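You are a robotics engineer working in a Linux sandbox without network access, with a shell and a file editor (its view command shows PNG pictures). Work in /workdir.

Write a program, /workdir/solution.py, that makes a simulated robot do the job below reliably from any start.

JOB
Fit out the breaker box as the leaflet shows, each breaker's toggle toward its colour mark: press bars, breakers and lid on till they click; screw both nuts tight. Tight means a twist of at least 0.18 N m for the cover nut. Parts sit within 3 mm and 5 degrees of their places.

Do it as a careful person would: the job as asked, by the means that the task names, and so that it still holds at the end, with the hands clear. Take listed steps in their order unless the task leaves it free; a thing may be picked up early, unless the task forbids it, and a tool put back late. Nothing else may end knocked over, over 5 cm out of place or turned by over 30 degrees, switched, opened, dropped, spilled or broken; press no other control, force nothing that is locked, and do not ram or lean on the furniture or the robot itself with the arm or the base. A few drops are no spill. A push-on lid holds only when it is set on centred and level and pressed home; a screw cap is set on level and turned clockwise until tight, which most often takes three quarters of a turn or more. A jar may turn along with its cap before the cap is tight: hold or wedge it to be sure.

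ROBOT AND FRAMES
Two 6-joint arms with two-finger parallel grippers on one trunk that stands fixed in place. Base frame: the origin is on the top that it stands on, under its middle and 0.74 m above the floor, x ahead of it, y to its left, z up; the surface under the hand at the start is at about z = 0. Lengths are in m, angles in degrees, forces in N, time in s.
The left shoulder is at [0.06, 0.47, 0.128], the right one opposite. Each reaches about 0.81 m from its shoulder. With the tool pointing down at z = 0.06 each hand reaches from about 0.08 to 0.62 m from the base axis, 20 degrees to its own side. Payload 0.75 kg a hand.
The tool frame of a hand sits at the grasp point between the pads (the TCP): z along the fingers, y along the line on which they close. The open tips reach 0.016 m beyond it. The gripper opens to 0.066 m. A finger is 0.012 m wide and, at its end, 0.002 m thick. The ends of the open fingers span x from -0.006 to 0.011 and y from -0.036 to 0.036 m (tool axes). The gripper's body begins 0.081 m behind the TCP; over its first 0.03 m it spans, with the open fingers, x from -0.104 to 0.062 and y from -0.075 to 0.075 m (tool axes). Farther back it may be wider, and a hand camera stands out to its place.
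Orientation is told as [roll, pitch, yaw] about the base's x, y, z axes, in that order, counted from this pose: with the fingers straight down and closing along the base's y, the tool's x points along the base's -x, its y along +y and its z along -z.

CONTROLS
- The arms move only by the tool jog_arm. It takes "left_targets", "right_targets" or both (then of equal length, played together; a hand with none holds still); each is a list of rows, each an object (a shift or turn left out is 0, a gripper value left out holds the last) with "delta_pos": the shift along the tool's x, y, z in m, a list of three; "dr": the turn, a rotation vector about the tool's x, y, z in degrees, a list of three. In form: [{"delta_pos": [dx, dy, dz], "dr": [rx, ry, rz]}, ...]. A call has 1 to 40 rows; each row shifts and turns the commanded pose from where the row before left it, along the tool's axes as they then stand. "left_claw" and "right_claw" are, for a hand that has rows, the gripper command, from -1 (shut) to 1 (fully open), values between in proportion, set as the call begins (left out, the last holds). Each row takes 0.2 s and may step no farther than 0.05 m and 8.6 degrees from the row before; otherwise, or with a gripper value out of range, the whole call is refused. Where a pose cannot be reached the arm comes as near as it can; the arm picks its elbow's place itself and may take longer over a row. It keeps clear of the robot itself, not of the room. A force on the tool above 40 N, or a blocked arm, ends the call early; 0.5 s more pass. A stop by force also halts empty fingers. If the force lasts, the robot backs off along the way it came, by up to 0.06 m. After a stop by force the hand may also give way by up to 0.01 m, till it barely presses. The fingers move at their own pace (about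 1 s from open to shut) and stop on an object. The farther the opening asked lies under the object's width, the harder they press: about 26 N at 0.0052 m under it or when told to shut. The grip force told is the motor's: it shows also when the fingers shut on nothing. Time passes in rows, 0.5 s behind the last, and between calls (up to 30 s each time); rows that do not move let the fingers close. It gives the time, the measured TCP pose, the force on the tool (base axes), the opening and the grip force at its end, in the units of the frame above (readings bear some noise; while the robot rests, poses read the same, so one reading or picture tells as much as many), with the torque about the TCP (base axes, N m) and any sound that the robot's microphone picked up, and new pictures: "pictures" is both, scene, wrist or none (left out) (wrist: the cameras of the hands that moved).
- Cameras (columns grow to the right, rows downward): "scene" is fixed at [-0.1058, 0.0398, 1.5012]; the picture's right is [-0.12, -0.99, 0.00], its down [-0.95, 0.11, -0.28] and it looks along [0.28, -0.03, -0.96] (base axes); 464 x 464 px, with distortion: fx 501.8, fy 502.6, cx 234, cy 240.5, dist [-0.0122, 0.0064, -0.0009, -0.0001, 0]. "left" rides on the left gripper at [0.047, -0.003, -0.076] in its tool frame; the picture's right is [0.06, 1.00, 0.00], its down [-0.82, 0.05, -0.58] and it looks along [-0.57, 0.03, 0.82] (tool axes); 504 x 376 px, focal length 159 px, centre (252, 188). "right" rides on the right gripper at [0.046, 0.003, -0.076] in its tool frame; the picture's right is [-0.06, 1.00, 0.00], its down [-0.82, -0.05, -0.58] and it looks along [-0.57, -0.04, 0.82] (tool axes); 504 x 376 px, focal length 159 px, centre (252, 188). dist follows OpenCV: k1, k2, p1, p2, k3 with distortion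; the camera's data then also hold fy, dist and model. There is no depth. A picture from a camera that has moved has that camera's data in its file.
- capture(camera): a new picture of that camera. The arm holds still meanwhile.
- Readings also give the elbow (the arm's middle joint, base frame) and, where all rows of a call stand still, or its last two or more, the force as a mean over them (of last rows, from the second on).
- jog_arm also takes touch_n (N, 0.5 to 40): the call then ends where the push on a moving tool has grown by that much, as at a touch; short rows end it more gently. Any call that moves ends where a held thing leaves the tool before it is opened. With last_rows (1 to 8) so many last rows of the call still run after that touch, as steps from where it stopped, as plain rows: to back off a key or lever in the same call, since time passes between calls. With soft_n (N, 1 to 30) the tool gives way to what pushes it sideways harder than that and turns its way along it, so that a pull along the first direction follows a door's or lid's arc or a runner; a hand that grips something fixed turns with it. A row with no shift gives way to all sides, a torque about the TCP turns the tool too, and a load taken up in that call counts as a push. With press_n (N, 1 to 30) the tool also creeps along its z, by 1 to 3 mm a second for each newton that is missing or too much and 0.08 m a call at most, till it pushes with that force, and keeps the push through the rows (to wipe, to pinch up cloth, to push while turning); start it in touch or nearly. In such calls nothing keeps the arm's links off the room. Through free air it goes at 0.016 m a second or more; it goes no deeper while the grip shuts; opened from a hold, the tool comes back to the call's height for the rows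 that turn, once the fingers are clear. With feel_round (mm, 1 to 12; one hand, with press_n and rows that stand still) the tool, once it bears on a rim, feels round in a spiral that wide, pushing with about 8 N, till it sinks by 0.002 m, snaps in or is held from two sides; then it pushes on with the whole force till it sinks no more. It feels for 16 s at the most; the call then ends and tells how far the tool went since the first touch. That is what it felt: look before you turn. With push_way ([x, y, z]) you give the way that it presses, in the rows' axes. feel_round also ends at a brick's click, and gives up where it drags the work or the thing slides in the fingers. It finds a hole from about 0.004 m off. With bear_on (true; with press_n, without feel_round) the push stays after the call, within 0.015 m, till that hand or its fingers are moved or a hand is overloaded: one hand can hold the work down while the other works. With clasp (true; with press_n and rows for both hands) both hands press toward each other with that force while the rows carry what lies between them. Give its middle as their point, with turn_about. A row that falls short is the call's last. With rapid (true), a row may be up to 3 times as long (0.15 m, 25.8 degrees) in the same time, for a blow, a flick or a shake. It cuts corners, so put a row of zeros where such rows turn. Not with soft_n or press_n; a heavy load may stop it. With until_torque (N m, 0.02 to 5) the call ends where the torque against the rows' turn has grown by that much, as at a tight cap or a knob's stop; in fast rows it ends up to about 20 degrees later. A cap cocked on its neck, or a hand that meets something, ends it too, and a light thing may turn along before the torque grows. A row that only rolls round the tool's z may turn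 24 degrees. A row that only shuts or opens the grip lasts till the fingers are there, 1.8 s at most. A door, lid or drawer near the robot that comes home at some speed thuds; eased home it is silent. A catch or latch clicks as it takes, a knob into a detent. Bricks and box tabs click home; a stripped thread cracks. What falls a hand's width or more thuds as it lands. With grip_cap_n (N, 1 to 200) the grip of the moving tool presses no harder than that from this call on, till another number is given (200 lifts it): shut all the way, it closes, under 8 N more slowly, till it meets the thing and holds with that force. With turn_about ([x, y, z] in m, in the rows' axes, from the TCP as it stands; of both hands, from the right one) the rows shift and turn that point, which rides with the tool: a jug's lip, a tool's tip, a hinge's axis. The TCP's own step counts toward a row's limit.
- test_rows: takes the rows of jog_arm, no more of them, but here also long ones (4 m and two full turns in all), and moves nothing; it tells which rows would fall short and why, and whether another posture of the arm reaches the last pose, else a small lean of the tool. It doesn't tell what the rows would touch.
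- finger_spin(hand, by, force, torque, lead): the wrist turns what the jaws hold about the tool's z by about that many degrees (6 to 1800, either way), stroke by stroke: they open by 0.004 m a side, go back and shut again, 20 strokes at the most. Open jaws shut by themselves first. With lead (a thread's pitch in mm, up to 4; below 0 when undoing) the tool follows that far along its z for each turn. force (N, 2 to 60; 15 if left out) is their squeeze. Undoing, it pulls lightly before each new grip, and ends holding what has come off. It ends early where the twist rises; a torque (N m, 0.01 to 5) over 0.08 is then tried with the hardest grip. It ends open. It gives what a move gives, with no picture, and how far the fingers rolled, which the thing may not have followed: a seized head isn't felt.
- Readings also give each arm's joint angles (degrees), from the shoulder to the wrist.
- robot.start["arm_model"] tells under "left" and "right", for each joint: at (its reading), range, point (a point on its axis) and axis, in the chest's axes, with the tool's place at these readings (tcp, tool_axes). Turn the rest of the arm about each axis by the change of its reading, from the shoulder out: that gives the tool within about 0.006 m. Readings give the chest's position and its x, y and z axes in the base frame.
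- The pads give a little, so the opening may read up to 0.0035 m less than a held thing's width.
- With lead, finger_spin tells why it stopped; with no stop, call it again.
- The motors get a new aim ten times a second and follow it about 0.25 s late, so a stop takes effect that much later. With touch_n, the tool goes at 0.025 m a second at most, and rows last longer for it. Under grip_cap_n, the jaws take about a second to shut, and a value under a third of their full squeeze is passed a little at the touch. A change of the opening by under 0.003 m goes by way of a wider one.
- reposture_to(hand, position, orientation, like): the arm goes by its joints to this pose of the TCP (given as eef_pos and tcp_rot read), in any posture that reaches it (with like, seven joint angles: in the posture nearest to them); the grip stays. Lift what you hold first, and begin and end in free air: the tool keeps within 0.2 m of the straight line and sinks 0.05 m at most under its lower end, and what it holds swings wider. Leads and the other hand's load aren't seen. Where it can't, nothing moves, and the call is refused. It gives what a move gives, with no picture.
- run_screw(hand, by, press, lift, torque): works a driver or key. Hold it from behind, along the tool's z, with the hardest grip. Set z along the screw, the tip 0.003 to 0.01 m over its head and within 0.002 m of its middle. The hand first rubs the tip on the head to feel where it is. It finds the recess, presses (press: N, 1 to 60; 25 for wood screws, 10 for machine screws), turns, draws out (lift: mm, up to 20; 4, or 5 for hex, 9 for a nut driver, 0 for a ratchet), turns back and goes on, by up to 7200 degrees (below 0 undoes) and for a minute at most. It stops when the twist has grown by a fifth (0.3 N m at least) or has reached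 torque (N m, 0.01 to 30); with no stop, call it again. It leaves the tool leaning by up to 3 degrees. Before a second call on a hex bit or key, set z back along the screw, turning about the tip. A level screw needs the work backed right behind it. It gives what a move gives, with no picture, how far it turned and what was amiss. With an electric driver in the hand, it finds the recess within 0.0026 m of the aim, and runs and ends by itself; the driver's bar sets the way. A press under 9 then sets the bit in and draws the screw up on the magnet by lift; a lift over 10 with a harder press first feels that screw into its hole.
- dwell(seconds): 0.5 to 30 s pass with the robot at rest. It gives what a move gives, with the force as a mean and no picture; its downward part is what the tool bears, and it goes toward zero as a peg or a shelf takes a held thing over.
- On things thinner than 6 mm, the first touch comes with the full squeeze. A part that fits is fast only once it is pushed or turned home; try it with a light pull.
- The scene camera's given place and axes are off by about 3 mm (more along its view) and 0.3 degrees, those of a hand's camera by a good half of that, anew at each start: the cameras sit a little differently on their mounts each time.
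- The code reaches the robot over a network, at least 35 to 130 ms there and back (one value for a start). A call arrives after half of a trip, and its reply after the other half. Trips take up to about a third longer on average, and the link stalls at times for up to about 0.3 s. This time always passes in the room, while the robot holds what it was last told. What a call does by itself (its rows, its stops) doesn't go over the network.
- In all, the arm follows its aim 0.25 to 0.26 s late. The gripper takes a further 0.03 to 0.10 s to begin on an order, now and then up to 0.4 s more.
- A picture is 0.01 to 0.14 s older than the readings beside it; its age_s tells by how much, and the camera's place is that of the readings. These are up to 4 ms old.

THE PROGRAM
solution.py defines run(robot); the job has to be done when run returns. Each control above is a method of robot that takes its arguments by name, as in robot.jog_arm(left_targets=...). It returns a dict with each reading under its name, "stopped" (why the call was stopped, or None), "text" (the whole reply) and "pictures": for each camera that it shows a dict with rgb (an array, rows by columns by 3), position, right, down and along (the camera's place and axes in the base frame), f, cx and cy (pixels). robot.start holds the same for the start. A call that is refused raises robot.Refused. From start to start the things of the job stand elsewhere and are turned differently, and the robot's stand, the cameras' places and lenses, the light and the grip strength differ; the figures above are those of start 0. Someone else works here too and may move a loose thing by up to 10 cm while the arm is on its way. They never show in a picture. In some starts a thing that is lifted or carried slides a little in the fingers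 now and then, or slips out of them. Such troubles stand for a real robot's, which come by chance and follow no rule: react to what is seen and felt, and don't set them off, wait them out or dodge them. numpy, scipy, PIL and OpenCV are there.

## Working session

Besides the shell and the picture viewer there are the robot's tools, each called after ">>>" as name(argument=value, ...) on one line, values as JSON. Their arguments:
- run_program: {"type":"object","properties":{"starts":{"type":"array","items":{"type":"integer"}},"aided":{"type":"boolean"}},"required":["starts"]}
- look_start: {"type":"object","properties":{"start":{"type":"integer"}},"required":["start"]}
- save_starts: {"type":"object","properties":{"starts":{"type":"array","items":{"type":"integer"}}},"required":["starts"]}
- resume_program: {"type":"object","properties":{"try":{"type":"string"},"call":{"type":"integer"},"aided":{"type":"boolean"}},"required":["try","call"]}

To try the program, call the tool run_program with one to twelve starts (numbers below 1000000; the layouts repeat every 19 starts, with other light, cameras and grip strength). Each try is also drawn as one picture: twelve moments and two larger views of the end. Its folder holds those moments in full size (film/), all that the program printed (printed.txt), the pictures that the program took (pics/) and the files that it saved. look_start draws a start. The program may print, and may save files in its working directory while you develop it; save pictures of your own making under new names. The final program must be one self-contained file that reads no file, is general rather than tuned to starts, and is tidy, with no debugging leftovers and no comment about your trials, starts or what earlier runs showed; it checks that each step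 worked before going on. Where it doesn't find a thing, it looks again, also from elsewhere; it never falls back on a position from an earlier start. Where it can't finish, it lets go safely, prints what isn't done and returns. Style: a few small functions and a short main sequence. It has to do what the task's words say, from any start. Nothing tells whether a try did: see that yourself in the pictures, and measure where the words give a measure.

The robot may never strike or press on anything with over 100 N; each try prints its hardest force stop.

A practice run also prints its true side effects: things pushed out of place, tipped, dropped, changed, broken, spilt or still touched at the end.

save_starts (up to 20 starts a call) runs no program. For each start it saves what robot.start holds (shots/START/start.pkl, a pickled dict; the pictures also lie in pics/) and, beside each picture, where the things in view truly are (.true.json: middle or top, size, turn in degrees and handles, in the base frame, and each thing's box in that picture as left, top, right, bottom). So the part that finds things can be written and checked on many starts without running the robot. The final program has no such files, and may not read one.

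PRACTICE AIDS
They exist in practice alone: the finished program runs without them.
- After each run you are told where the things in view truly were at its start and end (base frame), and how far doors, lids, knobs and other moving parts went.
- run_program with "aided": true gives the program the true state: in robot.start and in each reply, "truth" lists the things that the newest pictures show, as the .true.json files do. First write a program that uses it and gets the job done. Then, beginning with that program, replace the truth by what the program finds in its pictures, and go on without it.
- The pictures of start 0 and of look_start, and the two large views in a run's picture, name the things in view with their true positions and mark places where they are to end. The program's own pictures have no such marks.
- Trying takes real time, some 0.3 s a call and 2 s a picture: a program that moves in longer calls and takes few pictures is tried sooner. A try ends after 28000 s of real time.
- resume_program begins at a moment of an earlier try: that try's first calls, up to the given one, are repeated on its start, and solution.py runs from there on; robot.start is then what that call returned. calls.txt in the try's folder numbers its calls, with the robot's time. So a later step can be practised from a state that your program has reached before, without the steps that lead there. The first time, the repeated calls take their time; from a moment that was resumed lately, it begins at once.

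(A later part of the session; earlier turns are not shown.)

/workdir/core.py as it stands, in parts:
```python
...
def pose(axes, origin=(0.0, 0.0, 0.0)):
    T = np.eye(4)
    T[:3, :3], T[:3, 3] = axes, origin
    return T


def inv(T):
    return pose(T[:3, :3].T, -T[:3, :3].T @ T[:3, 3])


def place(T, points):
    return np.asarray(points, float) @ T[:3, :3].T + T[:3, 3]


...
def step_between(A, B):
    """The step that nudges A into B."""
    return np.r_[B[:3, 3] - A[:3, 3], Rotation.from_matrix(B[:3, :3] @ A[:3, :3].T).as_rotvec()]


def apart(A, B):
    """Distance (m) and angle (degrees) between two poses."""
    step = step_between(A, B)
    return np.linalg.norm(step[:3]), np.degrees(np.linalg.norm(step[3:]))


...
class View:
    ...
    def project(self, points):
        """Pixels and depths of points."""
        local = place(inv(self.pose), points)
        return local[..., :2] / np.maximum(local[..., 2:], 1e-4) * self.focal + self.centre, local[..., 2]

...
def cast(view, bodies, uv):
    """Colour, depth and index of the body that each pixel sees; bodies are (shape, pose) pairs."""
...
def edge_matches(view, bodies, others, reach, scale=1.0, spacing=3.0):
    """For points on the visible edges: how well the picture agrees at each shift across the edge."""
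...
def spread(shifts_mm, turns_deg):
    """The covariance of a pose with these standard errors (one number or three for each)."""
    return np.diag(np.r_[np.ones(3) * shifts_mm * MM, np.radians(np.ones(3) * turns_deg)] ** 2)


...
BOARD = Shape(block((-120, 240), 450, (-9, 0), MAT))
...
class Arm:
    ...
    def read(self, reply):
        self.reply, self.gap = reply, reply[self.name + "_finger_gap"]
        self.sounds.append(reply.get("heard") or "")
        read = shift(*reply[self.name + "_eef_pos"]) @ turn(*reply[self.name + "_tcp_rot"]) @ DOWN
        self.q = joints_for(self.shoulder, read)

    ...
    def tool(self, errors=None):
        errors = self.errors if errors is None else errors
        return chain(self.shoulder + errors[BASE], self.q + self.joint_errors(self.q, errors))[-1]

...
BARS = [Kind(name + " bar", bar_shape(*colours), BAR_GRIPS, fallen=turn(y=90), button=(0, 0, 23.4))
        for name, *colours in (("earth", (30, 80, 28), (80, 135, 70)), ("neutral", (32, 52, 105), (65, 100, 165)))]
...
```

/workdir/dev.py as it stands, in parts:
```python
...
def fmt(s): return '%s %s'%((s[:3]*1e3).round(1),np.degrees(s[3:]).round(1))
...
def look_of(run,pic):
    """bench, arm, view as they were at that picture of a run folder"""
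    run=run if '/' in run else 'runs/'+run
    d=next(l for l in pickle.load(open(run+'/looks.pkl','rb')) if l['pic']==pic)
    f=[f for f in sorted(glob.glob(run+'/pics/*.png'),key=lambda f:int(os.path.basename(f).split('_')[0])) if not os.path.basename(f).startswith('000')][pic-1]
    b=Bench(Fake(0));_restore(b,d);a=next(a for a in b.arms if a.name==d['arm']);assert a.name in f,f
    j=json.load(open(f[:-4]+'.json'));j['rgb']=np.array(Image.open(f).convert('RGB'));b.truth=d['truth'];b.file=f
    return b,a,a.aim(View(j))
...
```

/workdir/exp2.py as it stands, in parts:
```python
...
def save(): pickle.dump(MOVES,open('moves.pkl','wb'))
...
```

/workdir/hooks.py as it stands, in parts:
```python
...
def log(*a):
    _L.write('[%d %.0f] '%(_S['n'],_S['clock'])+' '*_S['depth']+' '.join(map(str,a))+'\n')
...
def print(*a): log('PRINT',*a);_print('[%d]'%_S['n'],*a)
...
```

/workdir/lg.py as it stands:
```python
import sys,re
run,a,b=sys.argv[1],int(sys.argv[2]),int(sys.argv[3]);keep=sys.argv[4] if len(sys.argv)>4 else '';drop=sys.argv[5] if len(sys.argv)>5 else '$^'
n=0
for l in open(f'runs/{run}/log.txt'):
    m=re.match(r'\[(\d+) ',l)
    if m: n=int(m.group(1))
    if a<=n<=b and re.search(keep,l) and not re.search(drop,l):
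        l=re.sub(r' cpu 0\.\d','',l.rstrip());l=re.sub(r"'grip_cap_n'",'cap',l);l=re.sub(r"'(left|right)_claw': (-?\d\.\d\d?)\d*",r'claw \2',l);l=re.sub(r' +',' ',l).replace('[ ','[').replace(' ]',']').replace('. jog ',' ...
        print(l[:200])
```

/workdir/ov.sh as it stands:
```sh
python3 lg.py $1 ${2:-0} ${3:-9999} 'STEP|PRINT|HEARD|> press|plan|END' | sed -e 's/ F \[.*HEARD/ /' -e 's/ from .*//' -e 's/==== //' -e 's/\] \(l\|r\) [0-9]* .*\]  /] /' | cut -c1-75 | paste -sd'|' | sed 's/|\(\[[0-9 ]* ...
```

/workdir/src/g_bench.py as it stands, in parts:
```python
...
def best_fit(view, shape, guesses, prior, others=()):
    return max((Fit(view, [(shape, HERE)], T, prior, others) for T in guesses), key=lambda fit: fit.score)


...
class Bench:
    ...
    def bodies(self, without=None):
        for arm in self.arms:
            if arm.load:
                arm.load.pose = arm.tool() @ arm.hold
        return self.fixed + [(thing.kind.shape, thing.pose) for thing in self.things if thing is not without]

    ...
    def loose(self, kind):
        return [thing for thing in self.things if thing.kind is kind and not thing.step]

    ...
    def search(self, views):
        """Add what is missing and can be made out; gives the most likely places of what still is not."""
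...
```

```bash
cd /workdir && python3 lg.py 026_start55 0 400 'STEP|PRINT|plan|refit|STOCK earth|ident earth|look pic 3[0-9]|look pic 4[0-9]' | head -70; cat > t74.py <<'E'
from dev import *
ims=[]
for pic in (34,39,44):
    b,a,v=look_of('026_start55',pic);th=b.loose(BARS[0])[0]
    c=v.project(th.pose[:3,3][None])[0][0]
    x0,y0=int(c[0])-60,int(c[1])-45
    crop=v.rgb[max(y0,0):y0+90,max(x0,0):x0+120].astype(np.uint8)
    uv=np.dstack(np.meshgrid(np.arange(max(x0,0),x0+120,.2),np.arange(max(y0,0),y0+90,.2)))
    col,_,_=cast(v,[(th.kind.shape,th.pose)]+b.bodies(th),uv)
    ims.append(np.vstack([cv2.resize(crop,(600,450),interpolation=cv2.INTER_CUBIC),cv2.resize(col.astype(np.uint8),(600,450))]))
    print(pic,[t for t in b.truth if 'earth' in t['name']],th.pose)
Image.fromarray(np.hstack(ims)).save('v/a.png')
E
python3 t74.py
```

```text
[63 110] look pic 30 left [240.5 538.5 150.5] yaw 89.9 tilt 0.1
[65 113] look pic 31 left [469.1 537.5 150] yaw 90.1 tilt 0.2
[67 115] look pic 32 left [469 651.5 149.6] yaw 89.9 tilt 0.6
[69 118] look pic 33 left [240.9 648.6 148.4] yaw 90.1 tilt 0.5
[69 118] ident earth bar 0.45 [577.5 -178.4 9.1] yaw -120.2 tilt 89.9
 STOCK earth bar [577.5 -178.4 9.1] yaw -120.2 tilt 89.9 | true-est [1.7 -9 -3.1] yaw -34 tilt 90 cpu 101.7
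[69 118] ==== STEP 0 earth bar open 0 cpu 107
[69 118] < plan earth bar right cost 27.8 lean 105 w 56 final False from [577.5 -178.4 9.1] yaw 59.8 tilt 89.9 to [421.1 -305.6 14.8] yaw -78.2 tilt 90.0 cpu 17.4
[72 157] look pic 34 right [581.1 -180.2 70.9] yaw -34.4 tilt 15.7
[72 157] refit earth bar 0.00 (0.16) [0 0 0] [0 0 0] | true-est [1.7 -9 -3.1] yaw -34 tilt 90
[72 157] PRINT Mishap: the earth bar is not where it was.
[76 164] look pic 35 right [451.8 15.3 144.8] yaw -88.0 tilt 21.0
[78 166] look pic 36 right [449.7 -96 149.2] yaw -90.1 tilt 0.2
[80 168] look pic 37 right [449.2 -206.4 148.3] yaw -89.7 tilt 0.4
[82 170] look pic 38 right [449.8 -317.1 149.7] yaw -89.7 tilt 0.4
[82 170] ident earth bar 0.37 [577.1 -179.3 9.4] yaw -101.2 tilt 89.3
 STOCK earth bar [577.1 -179.3 9.4] yaw -101.2 tilt 89.3 | true-est [2.2 -8.1 -3.5] yaw -34 tilt 90 cpu 15.5
[82 170] < plan earth bar right cost 28.3 lean 105 w 56 final False from [577.1 -179.3 9.4] yaw 78.8 tilt 89.3 to [421.1 -305.6 14.8] yaw -78.2 tilt 90.0 cpu 15.3
[84 203] look pic 39 right [579.4 -181.2 73.1] yaw -34.0 tilt 16.3
[84 203] refit earth bar 0.00 (0.09) [0 0 0] [0 0 0] | true-est [2.2 -8.1 -3.5] yaw -34 tilt 90
[84 203] PRINT Mishap: the earth bar is not where it was.
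[88 209] look pic 40 right [430.6 -16.1 142] yaw -89.5 tilt 10.1
[90 211] look pic 41 right [428.8 -128.2 148.9] yaw -89.9 tilt 0.1
[92 213] look pic 42 right [427.8 -237.1 148.9] yaw -90.0 tilt 0.2
[94 215] look pic 43 right [428.6 -346.5 147] yaw -89.9 tilt 0.5
[94 215] ident earth bar 0.36 [576.2 -179.7 10.7] yaw 58.9 tilt 89.9
 STOCK earth bar [576.2 -179.7 10.7] yaw 58.9 tilt 89.9 | true-est [2.9 -7.9 -4.7] yaw -34 tilt 90 cpu 14.6
[94 215] < plan earth bar right cost 27.1 lean 105 w 56 final False from [576.2 -179.7 10.7] yaw -121.1 tilt 89.9 to [421.1 -305.6 14.8] yaw -78.2 tilt 90.0 cpu 13.9
[96 247] look pic 44 right [577.6 -180.6 73.5] yaw -33.2 tilt 15.0
[96 247] refit earth bar 0.00 (0.13) [0 0 0] [0 0 0] | true-est [2.9 -7.9 -4.7] yaw -34 tilt 90
[96 247] PRINT Mishap: the earth bar is not where it was.
[100 253] look pic 45 right [467.6 -41.9 148.5] yaw -89.3 tilt 12.6
[102 255] look pic 46 right [467.6 -149.1 151.8] yaw -89.9 tilt 0.6
[104 257] look pic 47 right [468.6 -261.3 151.9] yaw -89.9 tilt 0.3
[106 259] look pic 48 right [467.3 -374.2 150.9] yaw -90.0 tilt 0.2
[106 259] ident earth bar 0.26 [577.1 -179 9.1] yaw -128.1 tilt 89.9
[108 280] look pic 49 right [543.8 -214.2 138.6] yaw -135.1 tilt 0.3
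[122 305] ident earth bar 0.39 [578.1 -177.9 11.1] yaw -18.0 tilt 88.8
[171 386] ident earth bar 0.39 [578.1 -177.9 11.1] yaw -18.0 tilt 88.8
[188 454] ident earth bar 0.39 [578.1 -177.9 11.1] yaw -18.0 tilt 88.8
[237 536] ident earth bar 0.39 [578.1 -177.9 11.1] yaw -18.0 tilt 88.8
[260 616] ident earth bar 0.36 [578.1 -177.7 10.9] yaw -46.5 tilt 88.8
[260 616] ident earth bar 0.36 [578.1 -177.7 10.9] yaw -46.5 tilt 88.8
 STOCK earth bar [578.1 -177.7 10.9] yaw -46.5 tilt 88.8 | true-est [1.2 -9.7 -5.1] yaw -34 tilt 90 cpu 266.8
[260 616] < plan earth bar right cost 27.6 lean 105 w 56 final False from [578.1 -177.7 10.9] yaw 133.5 tilt 88.8 to [474.9 -67.5 14.8] yaw -78.2 tilt 90.0 cpu 20.5
[262 654] refit earth bar 0.00 (0.16) [0 0 0] [0 0 0] | true-est [1.2 -9.7 -5.1] yaw -34 tilt 90
[262 654] PRINT Mishap: the earth bar is not where it was.
[272 667] ident earth bar 0.29 [577 -179.4 8.8] yaw -118.5 tilt 89.8
[329 772] ident earth bar 0.58 [577.7 -179.4 7.5] yaw -106.1 tilt 89.4
 STOCK earth bar [577.7 -179.4 7.5] yaw -106.1 tilt 89.4 | true-est [1.6 -8 -1.6] yaw -34 tilt 90
[329 772] < plan earth bar right cost 27.8 lean 105 w 56 final False from [577.7 -179.4 7.5] yaw 73.9 tilt 89.4 to [421.1 -305.6 14.8] yaw -78.2 tilt 90.0 cpu 12.9
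[332 812] refit earth bar 0.00 (0.08) [0 0 0] [0 0 0] | true-est [1.6 -8 -1.6] yaw -34 tilt 90
[332 812] PRINT Mishap: the earth bar is not where it was.
34 [{'name': 'earth terminal bar', 'centre': [0.589, -0.194, 0.006], 'size': [0.056, 0.012, 0.024], 'yaw': -124.0, 'tilt': 90, 'foot_top_z': [0.0, 0.012]}] [[ 0.01 -0.56  0.83  0.58]
 [ 0.02 -0.83 -0.56 -0.18]
 [ 1.    0.02  0.    0.01]
 [ 0.    0.    0.    1.  ]]
39 [{'name': 'earth terminal bar', 'centre': [0.589, -0.194, 0.006], 'size': [0.056, 0.012, 0.024], 'yaw': -124.0, 'tilt': 90, 'foot_top_z': [0.0, 0.012]}] [[ 0.01 -0.56  0.83  0.58]
 [ 0.03 -0.83 -0.56 -0.18]
 [ 1.    0.03  0.01  0.01]
 [ 0.    0.    0.    1.  ]]
44 [{'name': 'earth terminal bar', 'centre': [0.589, -0.194, 0.006], 'size': [0.056, 0.012, 0.024], 'yaw': -124.0, 'tilt': 90, 'foot_top_z': [0.0, 0.012]}] [[-0.02 -0.54  0.84  0.58]
 [-0.03 -0.84 -0.54 -0.18]
 [ 1.   -0.04 -0.    0.01]
 [ 0.    0.    0.    1.  ]]
```

View /workdir/v/a.png

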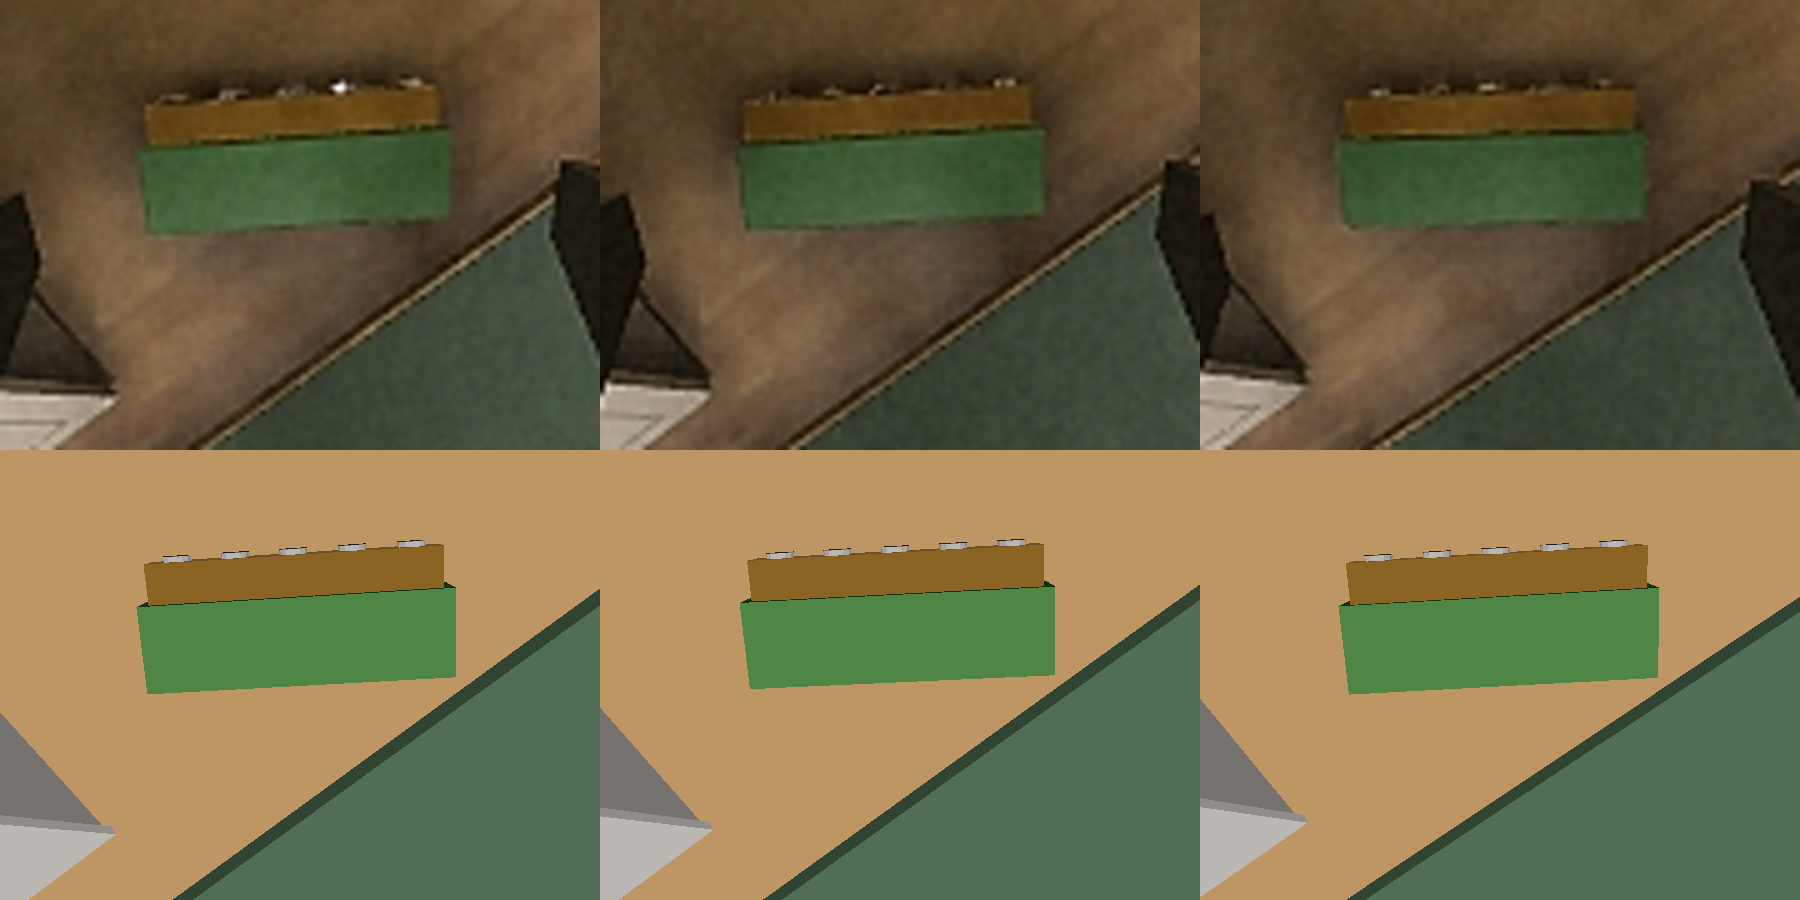

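```bash
cd /workdir && ls runs | grep -c start; ls runs | sed 's/_start.*//' | sort | uniq -c | tail -12; cat > t75.py <<'E'
from dev import *
import re
import builtins
rows=[]
W0=WOOD
for run in sorted(glob.glob('runs/02[0-6]_start*')):
    if not os.path.exists(run+'/looks.pkl'): continue
    L=open(run+'/log.txt').read().split('\n')
    for i,l in enumerate(L):
        m=re.search(r'look pic (\d+)',l)
        if m and i+1<len(L) and ' refit ' in L[i+1]:
            pic=int(m.group(1));name=re.search(r'refit (.*?) \d',L[i+1]).group(1)
            try: b,a,v=look_of(run,pic)
            except Exception as e: continue
            ths=[t for t in b.things if t.kind.name==name and not t.step]
            if not ths: continue
            th=min(ths,key=lambda t:apart(t.pose,a.tool())[0])
            p=place(inv(b.box)@th.pose,th.kind.points)[:,:2]
            if ((p>BOARD.low[:2]).all() and (p<BOARD.high[:2]).all()): continue
            sc=[]
            for g in (1,.8,.65,.5):
                WOOD=tuple(np.array(W0)*g)
                sc.append(best_fit(v,th.kind.shape,[th.pose],spread(4,4),b.bodies(th)).score)
            WOOD=W0
            print(run[5:],pic,name,'lying' if th.pose[2,2]<.8 else '',np.array(sc),flush=True)
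E
timeout 550 python3 t75.py > o1.txt; wc -l o1.txt; cat o1.txt | head -120
```

```text
99
     12 015
      2 016
      2 017
      2 018
      4 019
      4 020
      4 021
      4 022
      8 023
      4 024
     10 025
     12 026
206 o1.txt
020_start20 44 main block  [0.55 0.55 0.55 0.55]
020_start20 45 main block  [0.46 0.46 0.46 0.46]
020_start25 44 main block  [0.68 0.68 0.68 0.68]
020_start25 45 main block  [0.68 0.68 0.68 0.68]
020_start28 47 main block  [0.62 0.62 0.62 0.62]
020_start28 48 main block  [0.63 0.63 0.63 0.63]
020_start28 101 cover  [0.89 0.89 0.89 0.89]
020_start28 102 cover  [0.88 0.88 0.88 0.88]
020_start36 34 earth bar lying [0.49 0.49 0.49 0.49]
020_start36 35 earth bar lying [0.41 0.41 0.41 0.41]
020_start36 57 main block lying [0.54 0.54 0.54 0.54]
020_start36 58 main block lying [0.53 0.53 0.53 0.53]
020_start36 64 main block lying [0.53 0.53 0.53 0.53]
020_start36 65 main block lying [0.53 0.53 0.53 0.53]
020_start36 131 cover  [0.83 0.83 0.83 0.83]
020_start36 132 cover  [0.83 0.83 0.83 0.83]
021_start20 47 main block  [0.52 0.52 0.52 0.52]
021_start20 48 main block  [0.46 0.46 0.46 0.46]
021_start20 103 cover  [0.87 0.87 0.87 0.87]
021_start20 112 cover  [0.88 0.88 0.88 0.88]
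021_start20 122 cover  [0.88 0.88 0.88 0.88]
021_start20 132 cover  [0.88 0.88 0.88 0.88]
021_start20 141 cover  [0.88 0.88 0.88 0.88]
021_start20 151 cover  [0.87 0.87 0.87 0.87]
021_start25 46 main block  [0.68 0.68 0.68 0.68]
021_start25 47 main block  [0.66 0.66 0.66 0.66]
021_start25 98 cover  [0.73 0.73 0.73 0.73]
021_start25 99 cover  [0.7 0.7 0.7 0.7]
021_start25 119 lid  [0.02 0.02 0.02 0.02]
021_start29 110 cover  [0.8 0.8 0.8 0.8]
021_start29 111 cover  [0.77 0.77 0.77 0.77]
021_start30 47 main block  [0.64 0.64 0.64 0.64]
021_start30 48 main block  [0.63 0.63 0.63 0.63]
021_start30 104 cover  [0.84 0.84 0.84 0.84]
021_start30 105 cover  [0.83 0.83 0.83 0.83]
022_start20 44 main block  [0.52 0.52 0.52 0.52]
022_start20 45 main block  [0.45 0.45 0.45 0.45]
022_start20 104 cover  [0.87 0.87 0.87 0.87]
022_start20 105 cover  [0.85 0.85 0.85 0.85]
022_start27 44 main block  [0.64 0.64 0.64 0.64]
022_start27 45 main block  [0.58 0.58 0.58 0.58]
022_start27 99 cover  [0.79 0.79 0.79 0.79]
022_start27 100 cover  [0.76 0.76 0.76 0.76]
022_start33 45 main block  [0.55 0.55 0.55 0.55]
022_start33 46 main block  [0.46 0.46 0.46 0.46]
023_start22 34 earth bar  [0.32 0.32 0.32 0.32]
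023_start22 35 earth bar  [0.29 0.29 0.29 0.29]
023_start22 45 main block  [0.66 0.66 0.66 0.66]
023_start22 46 main block  [0.61 0.61 0.61 0.61]
023_start22 96 cover  [0.87 0.87 0.87 0.87]
023_start22 97 cover  [0.87 0.87 0.87 0.87]
023_start23 34 earth bar  [0.3 0.3 0.3 0.3]
023_start23 35 earth bar  [0.29 0.29 0.29 0.29]
023_start23 44 main block  [0.71 0.71 0.71 0.71]
023_start23 45 main block  [0.71 0.71 0.71 0.71]
023_start23 97 cover  [0.71 0.71 0.71 0.71]
023_start23 98 cover  [0.68 0.68 0.68 0.68]
023_start26 44 main block  [0.6 0.6 0.6 0.6]
023_start26 45 main block  [0.49 0.49 0.49 0.49]
023_start26 106 cover  [0.76 0.76 0.76 0.76]
023_start26 107 cover  [0.73 0.73 0.73 0.73]
023_start26 119 nut  [0.61 0.61 0.61 0.61]
023_start26 120 nut  [0.48 0.48 0.48 0.48]
023_start32 47 main block  [0.58 0.58 0.58 0.58]
023_start32 48 main block  [0.38 0.38 0.38 0.38]
023_start32 100 cover  [0.85 0.85 0.85 0.85]
023_start32 101 cover  [0.84 0.84 0.84 0.84]
023_start32 112 cover  [0.85 0.85 0.85 0.85]
023_start32 113 cover  [0.84 0.84 0.84 0.84]
023_start35 104 cover  [0.86 0.86 0.86 0.86]
023_start35 105 cover  [0.84 0.84 0.84 0.84]
023_start37 44 main block  [0.57 0.57 0.57 0.57]
023_start37 45 main block  [0.45 0.45 0.45 0.45]
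023_start52 45 main block  [0.53 0.53 0.53 0.53]
023_start52 46 main block  [0.42 0.42 0.42 0.42]
023_start52 96 cover  [0.76 0.76 0.76 0.76]
023_start52 97 cover  [0.7 0.7 0.7 0.7]
023_start52 109 nut  [0.5 0.5 0.5 0.5]
023_start52 110 nut  [0.48 0.48 0.48 0.48]
023_start53 46 main block  [0.44 0.44 0.44 0.44]
023_start53 47 main block  [0.35 0.35 0.35 0.35]
023_start53 116 cover  [0.74 0.74 0.74 0.74]
023_start53 117 cover  [0.72 0.72 0.72 0.72]
024_start38 68 neutral bar lying [0.42 0.42 0.42 0.42]
024_start38 69 neutral bar lying [0.44 0.44 0.44 0.44]
024_start38 76 main block  [0.62 0.62 0.62 0.62]
024_start38 77 main block  [0.61 0.61 0.61 0.61]
024_start38 160 cover  [0.78 0.78 0.78 0.78]
024_start38 161 cover  [0.72 0.72 0.72 0.72]
024_start38 200 cover  [0.78 0.78 0.78 0.78]
024_start38 201 cover  [0.73 0.73 0.73 0.73]
024_start39 44 main block  [0.53 0.53 0.53 0.53]
024_start39 45 main block  [0.45 0.45 0.45 0.45]
024_start39 105 cover  [0.72 0.72 0.72 0.72]
024_start39 106 cover  [0.68 0.68 0.68 0.68]
024_start39 117 cover  [0.77 0.77 0.77 0.77]
024_start39 118 cover  [0.73 0.73 0.73 0.73]
024_start40 41 neutral bar  [0.42 0.42 0.42 0.42]
024_start40 42 neutral bar  [0.41 0.41 0.41 0.41]
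024_start40 56 neutral bar  [0.41 0.41 0.41 0.41]
024_start40 57 neutral bar  [0.41 0.41 0.41 0.41]
024_start40 61 main block  [0.71 0.71 0.71 0.71]
024_start40 62 main block  [0.71 0.71 0.71 0.71]
024_start40 134 cover  [0.87 0.87 0.87 0.87]
024_start40 135 cover  [0.84 0.84 0.84 0.84]
024_start42 34 earth bar  [0.34 0.34 0.34 0.34]
024_start42 35 earth bar  [0.38 0.38 0.38 0.38]
024_start42 115 main block  [0.75 0.75 0.75 0.75]
024_start42 116 main block  [0.77 0.77 0.77 0.77]
024_start42 189 cover  [0.84 0.84 0.84 0.84]
024_start42 190 cover  [0.83 0.83 0.83 0.83]
025_start41 34 earth bar  [0.33 0.33 0.33 0.33]
025_start41 35 earth bar  [0.35 0.35 0.35 0.35]
025_start41 44 main block  [0.7 0.7 0.7 0.7]
025_start41 45 main block  [0.65 0.65 0.65 0.65]
025_start41 141 cover  [0.86 0.86 0.86 0.86]
025_start41 142 cover  [0.86 0.86 0.86 0.86]
025_start43 45 main block  [0.63 0.63 0.63 0.63]
025_start43 46 main block  [0.55 0.55 0.55 0.55]
025_start43 123 cover  [0.85 0.85 0.85 0.85]
```

```bash
cd /workdir && sed -i 's/^import builtins/import dev/; s/  WOOD=tuple/  dev.WOOD=tuple/; s/^            WOOD=W0/            dev.WOOD=W0/; s/if not ths: continue/if not ths or name=="cover": continue/' t75.py && timeout 570 python3 t75.py > o1.txt; grep -v 'main block  ' o1.txt; grep 'main block  ' o1.txt | sed 's/.*\[//; s/\]//' | python3 -c "
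import numpy as np,sys
a=np.loadtxt(sys.stdin);print(a.mean(0),a.min(0))"
```

```text
020_start36 34 earth bar lying [0.49 0.5  0.54 0.53]
020_start36 35 earth bar lying [0.41 0.42 0.47 0.52]
020_start36 57 main block lying [0.54 0.52 0.55 0.56]
020_start36 58 main block lying [0.53 0.53 0.56 0.58]
020_start36 64 main block lying [0.53 0.53 0.55 0.56]
020_start36 65 main block lying [0.53 0.53 0.57 0.6 ]
021_start25 119 lid  [0.02 0.02 0.01 0.01]
023_start22 34 earth bar  [0.32 0.33 0.31 0.31]
023_start22 35 earth bar  [0.29 0.3  0.31 0.3 ]
023_start23 34 earth bar  [0.3  0.3  0.31 0.31]
023_start23 35 earth bar  [0.29 0.32 0.32 0.32]
023_start26 119 nut  [0.61 0.59 0.59 0.52]
023_start26 120 nut  [0.48 0.49 0.49 0.44]
023_start52 109 nut  [0.5  0.5  0.49 0.48]
023_start52 110 nut  [0.48 0.48 0.48 0.47]
024_start38 68 neutral bar lying [0.42 0.41 0.4  0.38]
024_start38 69 neutral bar lying [0.44 0.42 0.4  0.39]
024_start40 41 neutral bar  [0.42 0.43 0.43 0.43]
024_start40 42 neutral bar  [0.41 0.41 0.41 0.41]
024_start40 56 neutral bar  [0.41 0.42 0.42 0.41]
024_start40 57 neutral bar  [0.41 0.42 0.42 0.41]
024_start42 34 earth bar  [0.34 0.36 0.36 0.32]
024_start42 35 earth bar  [0.38 0.38 0.39 0.4 ]
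025_start41 34 earth bar  [0.33 0.32 0.33 0.32]
025_start41 35 earth bar  [0.35 0.35 0.34 0.34]
025_start43 129 nut  [0.42 0.41 0.41 0.39]
025_start43 130 nut  [0.39 0.4  0.4  0.39]
025_start45 116 nut  [0.62 0.62 0.61 0.56]
025_start45 117 nut  [0.54 0.53 0.53 0.49]
026_start50 130 lid  [0.33 0.32 0.31 0.29]
026_start50 131 lid  [0.34 0.32 0.31 0.3 ]
026_start55 34 earth bar lying [0.16 0.21 0.31 0.37]
026_start55 39 earth bar lying [0.09 0.16 0.17 0.23]
026_start55 44 earth bar lying [0.13 0.15 0.18 0.26]
026_start55 123 earth bar lying [0.16 0.2  0.24 0.26]
026_start55 156 earth bar lying [0.08 0.2  0.27 0.36]
026_start59 39 neutral bar  [0.5 0.5 0.5 0.5]
026_start59 40 neutral bar  [0.47 0.47 0.46 0.46]
026_start60 34 earth bar  [0.38 0.4  0.39 0.37]
026_start60 35 earth bar  [0.4  0.4  0.39 0.37]
026_start61 34 earth bar  [0.35 0.36 0.36 0.36]
026_start61 35 earth bar  [0.39 0.4  0.42 0.42]
026_start62 116 nut  [0.4 0.4 0.4 0.4]
026_start62 117 nut  [0.47 0.47 0.47 0.47]
[0.61405405 0.6272973  0.64783784 0.65243243] [0.35 0.37 0.39 0.39]
```

```bash
cd /workdir && cat dv.py | head -40; cat > t76.py <<'E'
from dev import *
import dev
ims=[]
W0=WOOD
for run,pic in (('026_start55',39),('026_start55',44),('020_start36',34)):
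  row=[]
  for g in (1,.5):
    dev.WOOD=tuple(np.array(W0)*g)
    b,a,v=look_of(run,pic);th=b.loose(BARS[0])[0]
    f=best_fit(v,th.kind.shape,[th.pose],spread(4,4),b.bodies(th))
    print(run,pic,g,'%.2f'%f.score,f.count,fmt(step_between(th.pose,f.pose)))
    pts,nrm,cur=edge_matches(v,[(th.kind.shape,f.pose)],b.bodies(th),2)
    c=v.project(th.pose[:3,3][None])[0][0]
    x0,y0=int(c[0])-60,int(c[1])-45
    im=cv2.resize(v.rgb[y0:y0+90,x0:x0+120].astype(np.uint8),(600,450),interpolation=cv2.INTER_CUBIC)
    uv=(v.project(pts)[0]-[x0,y0]+.5)*5
    for p,s in zip(uv,cur[:,cur.shape[1]//2]): cv2.circle(im,tuple(p.astype(int)),3,(int(255*(1-s)),int(255*s),255*int(s>.5)),-1)
    row.append(im)
  ims.append(np.vstack(row))
Image.fromarray(np.hstack(ims)).save('v/a.png')
E
python3 t76.py
```

```text
import pickle,json,time,glob
for f in ['a_geom','b_solid','c_vision','d_shapes']: exec(open(f'/workdir/src/{f}.py').read())
exec(open('/workdir/models_dev.py').read())
from PIL import Image
np.set_printoptions(suppress=True,linewidth=200,precision=2)
SH={'left':np.array([.06,.47,.128]),'right':np.array([.06,-.47,.128])}
def reading(r,h): return shift(*r[h+'_eef_pos'])@turn(*r[h+'_tcp_rot'])@DOWN
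def darkmask(v):
    m=(cv2.blur(v.rgb.max(2),(3,3))<70).astype(np.uint8);m=cv2.morphologyEx(m,cv2.MORPH_OPEN,np.ones((5,5)))
    n,l=cv2.connectedComponents(m);keep=[k for k in set(l[-1]) if k>0]
    v.hidden=cv2.dilate(np.isin(l,keep).astype(np.float32),np.ones((7,7)));return v
def overlay(v,bodies,others=(),S=3,crop=None,rot=True,dots=True):
    im=cv2.resize(v.rgb,None,fx=S,fy=S,interpolation=cv2.INTER_CUBIC).clip(0,255).astype(np.uint8)
    f=edge_matches(v,list(bodies),list(others),2,1.,2.)
    if f is not None:
        uv=v.project(f[0])[0]
        for (a,b),c in zip((uv+.5)*S,f[2][:,f[2].shape[1]//2]):
            if dots: im[int(b)-1:int(b)+1,int(a)-1:int(a)+1]=(0,255,0) if c>.4 else (255,0,255)
        if crop=='auto': crop=(*np.maximum(uv.min(0)-12,0).astype(int),*(uv.max(0)+12).astype(int))
    if crop and crop!='auto': im=im[crop[1]*S:crop[3]*S,crop[0]*S:crop[2]*S]
    return im[::-1,::-1] if rot else im
def render(v,bodies):
    uv=np.stack(np.meshgrid(np.arange(v.size[0]),np.arange(v.size[1])),-1).astype(float)
    return cast(v,bodies,uv)[0].clip(0,255).astype(np.uint8)
def sheet(ims,out='v/a.png',W=1800):
    x=y=h=0;pos=[]
    for m in ims:
        if x+m.shape[1]>W and x:x=0;y+=h+4;h=0
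        pos.append((x,y));x+=m.shape[1]+4;h=max(h,m.shape[0])
    S=Image.new('RGB',(max(p[0]+m.shape[1] for p,m in zip(pos,ims)),y+h))
    for p,m in zip(pos,ims):S.paste(Image.fromarray(np.ascontiguousarray(m)),p)
    S.save(out)
def relocate(v,T_fit,T_true): v.pose=T_true@inv(T_fit)@v.pose
def calib(mk,P,items,free,iters=4,reach=(4,3,2,2,2,2),sd=3.,pose_prior=spread(20,10),verbose=True):
    """items: list of [view, pose, others]; mk(P)->Shape"""
    P=dict(P)
    for it in range(iters):
        S=mk(P);E=S.edges;dE=[(mk({**P,k:P[k]+.01}).edges-E)/.01 for k in free];n=len(free)
        H=np.eye(n)/sd**2;g=np.zeros(n);parts=[];sc=[]
        for item in items:
026_start55 39 1 0.09 172 [ 5.4 -2.3  0.1] [ 0.   0.1 -0.7]
026_start55 39 0.5 0.23 166 [ 2.4  0.5 -2.5] [0.3 1.2 0.6]
026_start55 44 1 0.13 174 [ 2.4 -0.5 -0.6] [-0.3  0.6 -1.6]
026_start55 44 0.5 0.26 166 [ 2.9  0.8 -3.5] [ 0.7  1.  -1.9]
020_start36 34 1 0.49 119 [ 2.5  0.5 -2.8] [-0.6 -1.8  0.3]
020_start36 34 0.5 0.53 120 [ 2.5  0.5 -2.8] [-0.5 -1.9  0.3]
```

View /workdir/v/a.png

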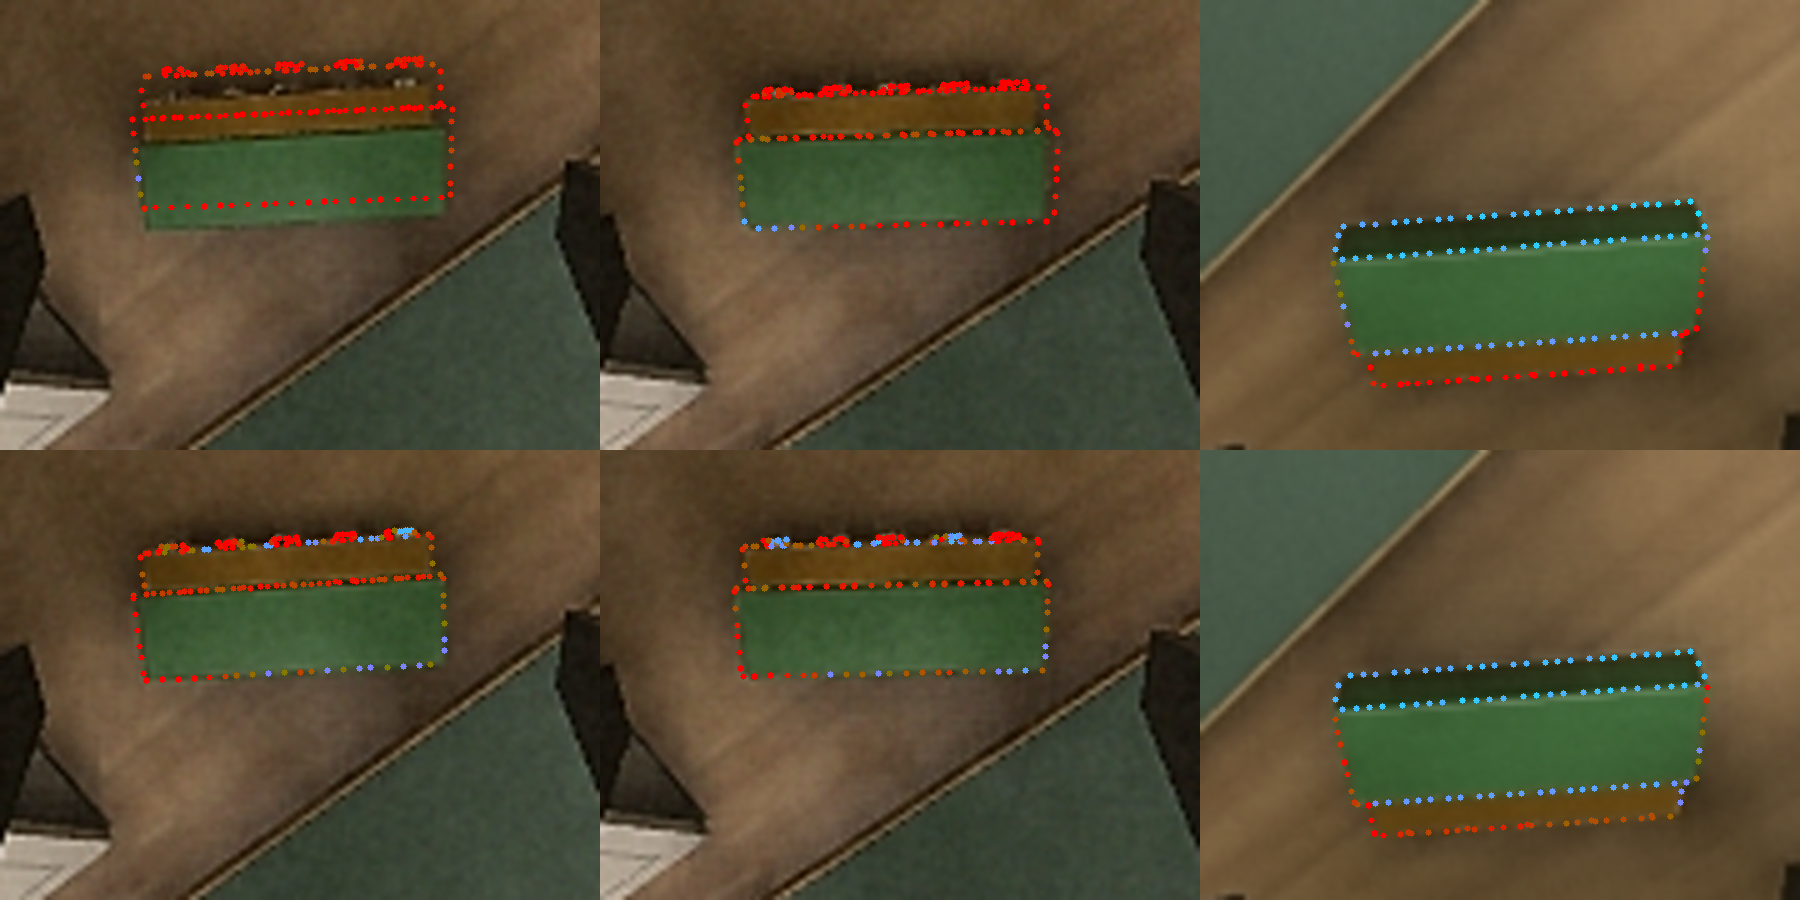

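```bash
cd /workdir && grep -H 'refit .* 0.00 (' runs/02[2-6]_start*/log.txt | sed 's/runs.//; s/.log.txt//; s/ \+/ /g; s/\[0. 0. 0.\]//g' | cut -c1-130 | head -50; echo; grep -h 'refit [a-z]* bar 0\.[1-9]' runs/02[2-6]_start*/log.txt | sed 's/.*bar //; s/ .*//' | sort | head -12 | paste -sd' '
```

```text
023_start37:[389 675] refit yellow breaker 0.00 (0.19)   | true-est [24.6 16.1 -0.2] yaw 142 tilt 90
023_start53:[576 888] refit nut 0.00 (0.00)   | true-est [ 9.9 47.8 0.2] yaw -84 tilt 0
024_start40:[631 1050] refit nut 0.00 (0.14)   | true-est [-85. 24.4 -1.9] yaw 73 tilt 90
024_start40:[651 1085] refit nut 0.00 (0.16)   | true-est [-81.7 22.5 -2.2] yaw 73 tilt 90
024_start40:[669 1137] refit nut 0.00 (0.07)   | true-est [108.9 -71. 0.9] yaw 73 tilt 90
024_start40:[747 1391] refit nut 0.00 (0.06)   | true-est [108. -65.5 0. ] yaw 73 tilt 90
024_start42:[897 1607] refit lid 0.00 (0.05)   | true-est [ 4.9 44.9 -0.6] yaw -89 tilt 0
025_start43:[736 1146] refit lid 0.00 (0.04)   | true-est [77.3 5.2 0.8] yaw 90 tilt 0
025_start49:[391 661] refit nut 0.00 (0.00)   | true-est [-1.9 5.1 0.6] yaw 113 tilt 0
026_start54:[442 699] refit nut 0.00 (0.18)   | true-est [ 3.5 -1.6 -0.2] yaw -13 tilt 0
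026_start55:[72 157] refit earth bar 0.00 (0.16)   | true-est [ 1.7 -9. -3.1] yaw -34 tilt 90
026_start55:[84 203] refit earth bar 0.00 (0.09)   | true-est [ 2.2 -8.1 -3.5] yaw -34 tilt 90
026_start55:[96 247] refit earth bar 0.00 (0.13)   | true-est [ 2.9 -7.9 -4.7] yaw -34 tilt 90
026_start55:[262 654] refit earth bar 0.00 (0.16)   | true-est [ 1.2 -9.7 -5.1] yaw -34 tilt 90
026_start55:[332 812] refit earth bar 0.00 (0.08)   | true-est [ 1.6 -8. -1.6] yaw -34 tilt 90
026_start62:[94 200] refit neutral bar 0.00 (0.33)   | true-est [ -47.5 -101.9 -0. ] yaw -163 tilt 0

0.26 0.27 0.29 0.29 0.29 0.30 0.31 0.31 0.31 0.32 0.32 0.32
```

```bash
cd /workdir && sh ov.sh 026_start56 | tail -5 | cut -c1-400; grep -n 'STEP 12\|PRINT' runs/026_start56/log.txt
```

```text
[376 640] STEP 10 comb open 0 cpu 135|[376 640] < plan comb left cost 6.7 lean 25 w 6 final True|[399 677] pop|[404 684] > press yellow breaker y0 push 0|[412 703] pop|[413 704] > press yellow breaker y0 push 0|[419 712] snap|[421 715] > press yellow breaker y-18 push 0|[430 727] > press red breaker y18 push 0|[436 735] snap
[438 738] STEP 11 cover open 0 cpu 143|[438 738] < plan cover left cost 1.3 lean 5 w 52 final True
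[473 791] STEP 12 nut open 0 cpu 151|[473 791] < plan nut left cost 1.0 lean 5 w 25 final True|[556 948] PRINT Mishap: the nut does not sit in its place.|[574 972] < plan nut left cost 0.9 lean 5 w 25 final True|[629 1051] PRINT Mishap: the nut is stuck above the cover.
[667 1106] STEP 13 nut open 0 cpu 164|[667 1106] < plan nut right cost 1.2 lean 0 w 25 final True
[751 1258] STEP 14 lid open 0 cpu 169|[751 1258] < plan lid left cost 0.4 lean 5 w 12 final True|[774 1296] snap|[777 1305] END cpu 173
818:[473 791] ==== STEP 12 nut open 0 cpu 151
950:[556 948] PRINT Mishap: the nut does not sit in its place.
1071:[629 1051] PRINT Mishap: the nut is stuck above the cover.
```

```bash
cd /workdir && python3 lg.py 026_start56 496 560 '' 'settle|claw 0.21|claw -1' | cut -c1-170 | head -90
```

```text
[496 829] l 6 [311.5 149.8 103.4] F [-1 -1 6] Tz 0.04 gap 23.4
[496 829] < sink h 0.3 off [0.6 0.6 0.3] [0.1 -0.1 -0.1]
[497 830] l 1 [311.5 149.7 103.4] F [-2 2 5] Tz 0.0 gap 23.4
[497 830] > let_go
[498 831] l 3 {claw -0.09} [311.5 149.7 103.5] F [-0 -0 -0] Tz -0.05 gap 30.4
[499 833] l 5 [312.6 148.4 139.7] F [1 -0 -5] Tz 0.01 gap 30.4
[499 833] < insert None cpu 1.3
[499 833] > screw_down
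[500 842] l 40 {claw 1.0} [314.3 154.1 137.9] F [0 -0 2] Tz -0.03 gap 65.9
[500 842] > look_at_seat
[501 842] look pic 115 left [313.2 147.6 138] yaw -77.4 tilt 0.1
[501 842] sight True 0.79 n818 [-0.2 0.2 -0.3] [0 0 0.1]
[501 842] < look_at_seat 0.52 [0.2 1.7 -2.4] [-0.6 -0.1 0.2] | true-est [1.1 3.9 -0.2] yaw 9 tilt 0
[502 844] l 4 {claw 0.21} [315 153.9 125.6] F [-2 0 2] Tz 0.03 gap 40.0
[503 845] l 1 [314.9 154 121.7] F [-2 2 0] Tz 0.01 gap 40.0
[504 846] l 1 [315.7 152.7 122] F [-3 4 -1] Tz 0.04 gap 40.0
[505 848] l 4 [315 154 102.8] F [-0 -2 3] Tz 0.01 gap 40.0
[506 849] l 3 {claw -1.0} [315.1 153.9 101.5] F [1 -1 7] Tz -0.01 gap 25.0
[507 853] l 14 {'until_torque': 0.15} [314 153.9 100.5] F [-2 3 -0] Tz -0.02 gap 25.0
[508 854] l 3 {claw 0.21} [314.1 154 100.4] F [-1 1 1] Tz 0.03 gap 39.7
[509 858] l 14 [314.8 154.3 99.9] F [1 -1 2] Tz 0.01 gap 39.7
[509 858] < twist False
[510 859] l 1 [315.7 154.4 100.6] F [0 -0 -3] Tz -0.02 gap 39.7
[511 860] l 1 [315.5 154.6 103] F [-0 -0 -4] Tz 0.0 gap 39.7
[512 861] l 3 {claw -1.0} [315.9 153.9 103.5] F [4 -4 -1] Tz 0.03 gap 25.0
[513 865] l 14 {'until_torque': 0.15} [315.1 153.4 103.2] F [3 -5 -2] Tz 0.08 gap 25.0
[514 866] l 3 {claw 0.21} [315.1 153.6 103.7] F [1 -1 -4] Tz 0.0 gap 40.0
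[515 870] l 14 [315.7 154.1 105] F [3 -3 -3] Tz -0.01 gap 40.0
[515 870] < twist False
[516 871] l 3 {claw -1.0} [315.7 154.1 105.3] F [2 -2 -2] Tz 0.01 gap 24.6
[517 875] l 14 {'until_torque': 0.15} [315.5 153.3 104.6] F [2 -4 -2] Tz 0.0 gap 24.6
[518 876] l 3 {claw 0.21} [315.9 153.7 104.8] F [2 -5 -2] Tz 0.03 gap 39.7
[519 880] l 14 [315.9 153.9 105.4] F [2 -3 -2] Tz -0.04 gap 39.7
[519 880] < twist False
[520 881] l 3 {claw -1.0} [316 153.9 105.6] F [4 -5 1] Tz -0.06 gap 24.0
[521 885] l 14 {'until_torque': 0.15} [315.4 153.3 105.5] F [-0 -1 -4] Tz -0.01 gap 23.0
[522 886] l 3 {claw 0.21} [315.2 153.3 105.6] F [-1 0 -1] Tz -0.01 gap 40.3
[523 890] l 14 [316.3 154 106.3] F [0 -1 -2] Tz -0.01 gap 40.3
[523 890] < twist False
[524 891] l 1 [314.7 155.6 104.2] F [4 -4 0] Tz -0.05 gap 40.3
[525 892] l 3 {claw -1.0} [314.2 156.7 104.1] F [1 -0 0] Tz 0.03 gap 23.7
[526 896] l 14 {'until_torque': 0.15} [311.2 156.5 103.5] F [0 -2 1] Tz 0.05 gap 23.4
[527 898] l 3 {claw 0.21} [311.6 156.7 103.7] F [1 -1 -1] Tz 0.01 gap 40.3
[528 901] l 14 [312.7 156.6 103.8] F [4 -5 1] Tz -0.04 gap 40.3
[528 901] < twist False
[529 902] l 1 [314.4 154.6 104.3] F [-1 1 -1] Tz -0.03 gap 40.3
[530 903] l 3 {claw -1.0} [315.3 153.8 105.5] F [-5 4 -0] Tz 0.0 gap 23.4
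[531 907] l 14 {'until_torque': 0.15} [315.2 154.2 104.9] F [-4 3 -2] Tz 0.0 gap 23.4
[532 909] l 3 {claw 0.21} [315.2 154.1 104.9] F [-2 1 -1] Tz 0.01 gap 40.3
[533 912] l 14 [316.6 154 105.6] F [-2 4 -2] Tz -0.03 gap 40.3
[533 912] < twist False
[534 913] l 1 [315.1 155.7 105] F [1 -0 -1] Tz -0.05 gap 40.3
[535 915] l 3 {claw -1.0} [314.4 155.9 104.9] F [2 -4 -0] Tz 0.0 gap 24.3
[536 918] l 14 {'until_torque': 0.15} [312.8 155.7 104.1] F [2 -3 4] Tz 0.2 gap 24.0
[537 920] l 3 {claw 0.21} [312.8 155.7 104.1] F [-0 0 -0] Tz 0.01 gap 40.0
[538 924] l 14 [313.5 156.2 103.9] F [3 -2 -0] Tz 0.01 gap 40.0
[538 924] < twist False
[539 925] l 1 [315.4 155 104.2] F [-2 3 -1] Tz -0.01 gap 40.0
[540 926] l 3 {claw -1.0} [315.3 153.1 105.3] F [-5 3 1] Tz 0.02 gap 24.3
[541 927] l 14 {'until_torque': 0.15} [313.8 151.7 105.3] F [0 -2 0] Tz -0.12 gap 24.0 STOPPED stopped in row 3 (left hand): the torque grew by the amount asked; the comm
[542 929] l 3 {claw 0.21} [314.5 152.4 105.3] F [2 -2 2] Tz 0.0 gap 40.0
[543 930] l 1 [314.4 153.3 105.4] F [-0 1 0] Tz -0.01 gap 40.0
[543 930] < twist True
[544 930] l 1 [315.3 157 104] F [4 -5 -1] Tz -0.02 gap 40.0
[545 932] l 3 {claw -1.0} [314.1 157 103.8] F [5 -10 0] Tz -0.01 gap 24.6
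[546 934] l 16 {'until_torque': 0.27} [314.1 157.5 103.8] F [-0 2 -0] Tz -0.2 gap 24.6 STOPPED stopped in row 5 (left hand): the torque grew by the amount asked; the comm
[547 936] l 3 {claw 0.21} [314 157.3 103.8] F [-1 0 1] Tz -0.04 gap 39.7
[548 937] l 1 [313.6 157.2 103.8] F [-2 2 -1] Tz 0.01 gap 39.7
[548 937] < twist True
[549 938] l 4 [316.8 153.5 135.8] F [0 -1 -4] Tz -0.02 gap 39.7
[550 940] l 3 {claw 1.0} [316.6 153.2 137.4] F [2 -1 -4] Tz -0.02 gap 65.6
[550 940] > look_at_seat
[551 940] look pic 116 left [315.4 146.7 137.4] yaw -76.4 tilt 0.6
[551 940] sight True 0.57 n866 [1.1 0.1 0.4] [-0 -0.1 0.1]
[552 943] l 9 [318 162.4 147.3] F [5 -7 -0] Tz 0.04 gap 65.6
[553 943] look pic 117 left [317.5 156.1 147.5] yaw -116.0 tilt 0.4
[553 943] sight True 0.71 n608 [0.2 0.6 0.2] [0 -0.1 -0]
[554 946] l 9 [326.8 166.6 159] F [-3 4 -2] Tz 0.02 gap 65.6
[555 946] look pic 118 left [326.3 160.9 159.3] yaw -155.9 tilt 0.5
[555 946] sight True 0.53 n1450 [0.1 -0.3 0.3] [-0.1 -0 -0]
[556 948] l 9 [336.5 165.1 173.7] F [-5 6 -2] Tz -0.03 gap 65.6
[556 948] !! look_at_seat the nut does not sit in its place
[556 948] !! screw_down the nut does not sit in its place
[556 948] PRINT Mishap: the nut does not sit in its place.
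[556 948] > get_clear
[557 950] l 3 {claw 1.0} [336.8 165 173.9] F [-5 5 -2] Tz 0.04 gap 65.6
[558 952] l 6 [337.1 164.5 233.2] F [-6 6 -4] Tz 0.02 gap 65.6
[558 952] > take_stock [0.34 0.16 0.17]
[559 955] l 14 {claw 1.0} [279.8 -13.7 150.4] F [-4 12 -3] Tz -0.02 gap 65.6
[560 955] look pic 119 left [278.8 -19.3 149.6] yaw 89.7 tilt 0.4
```

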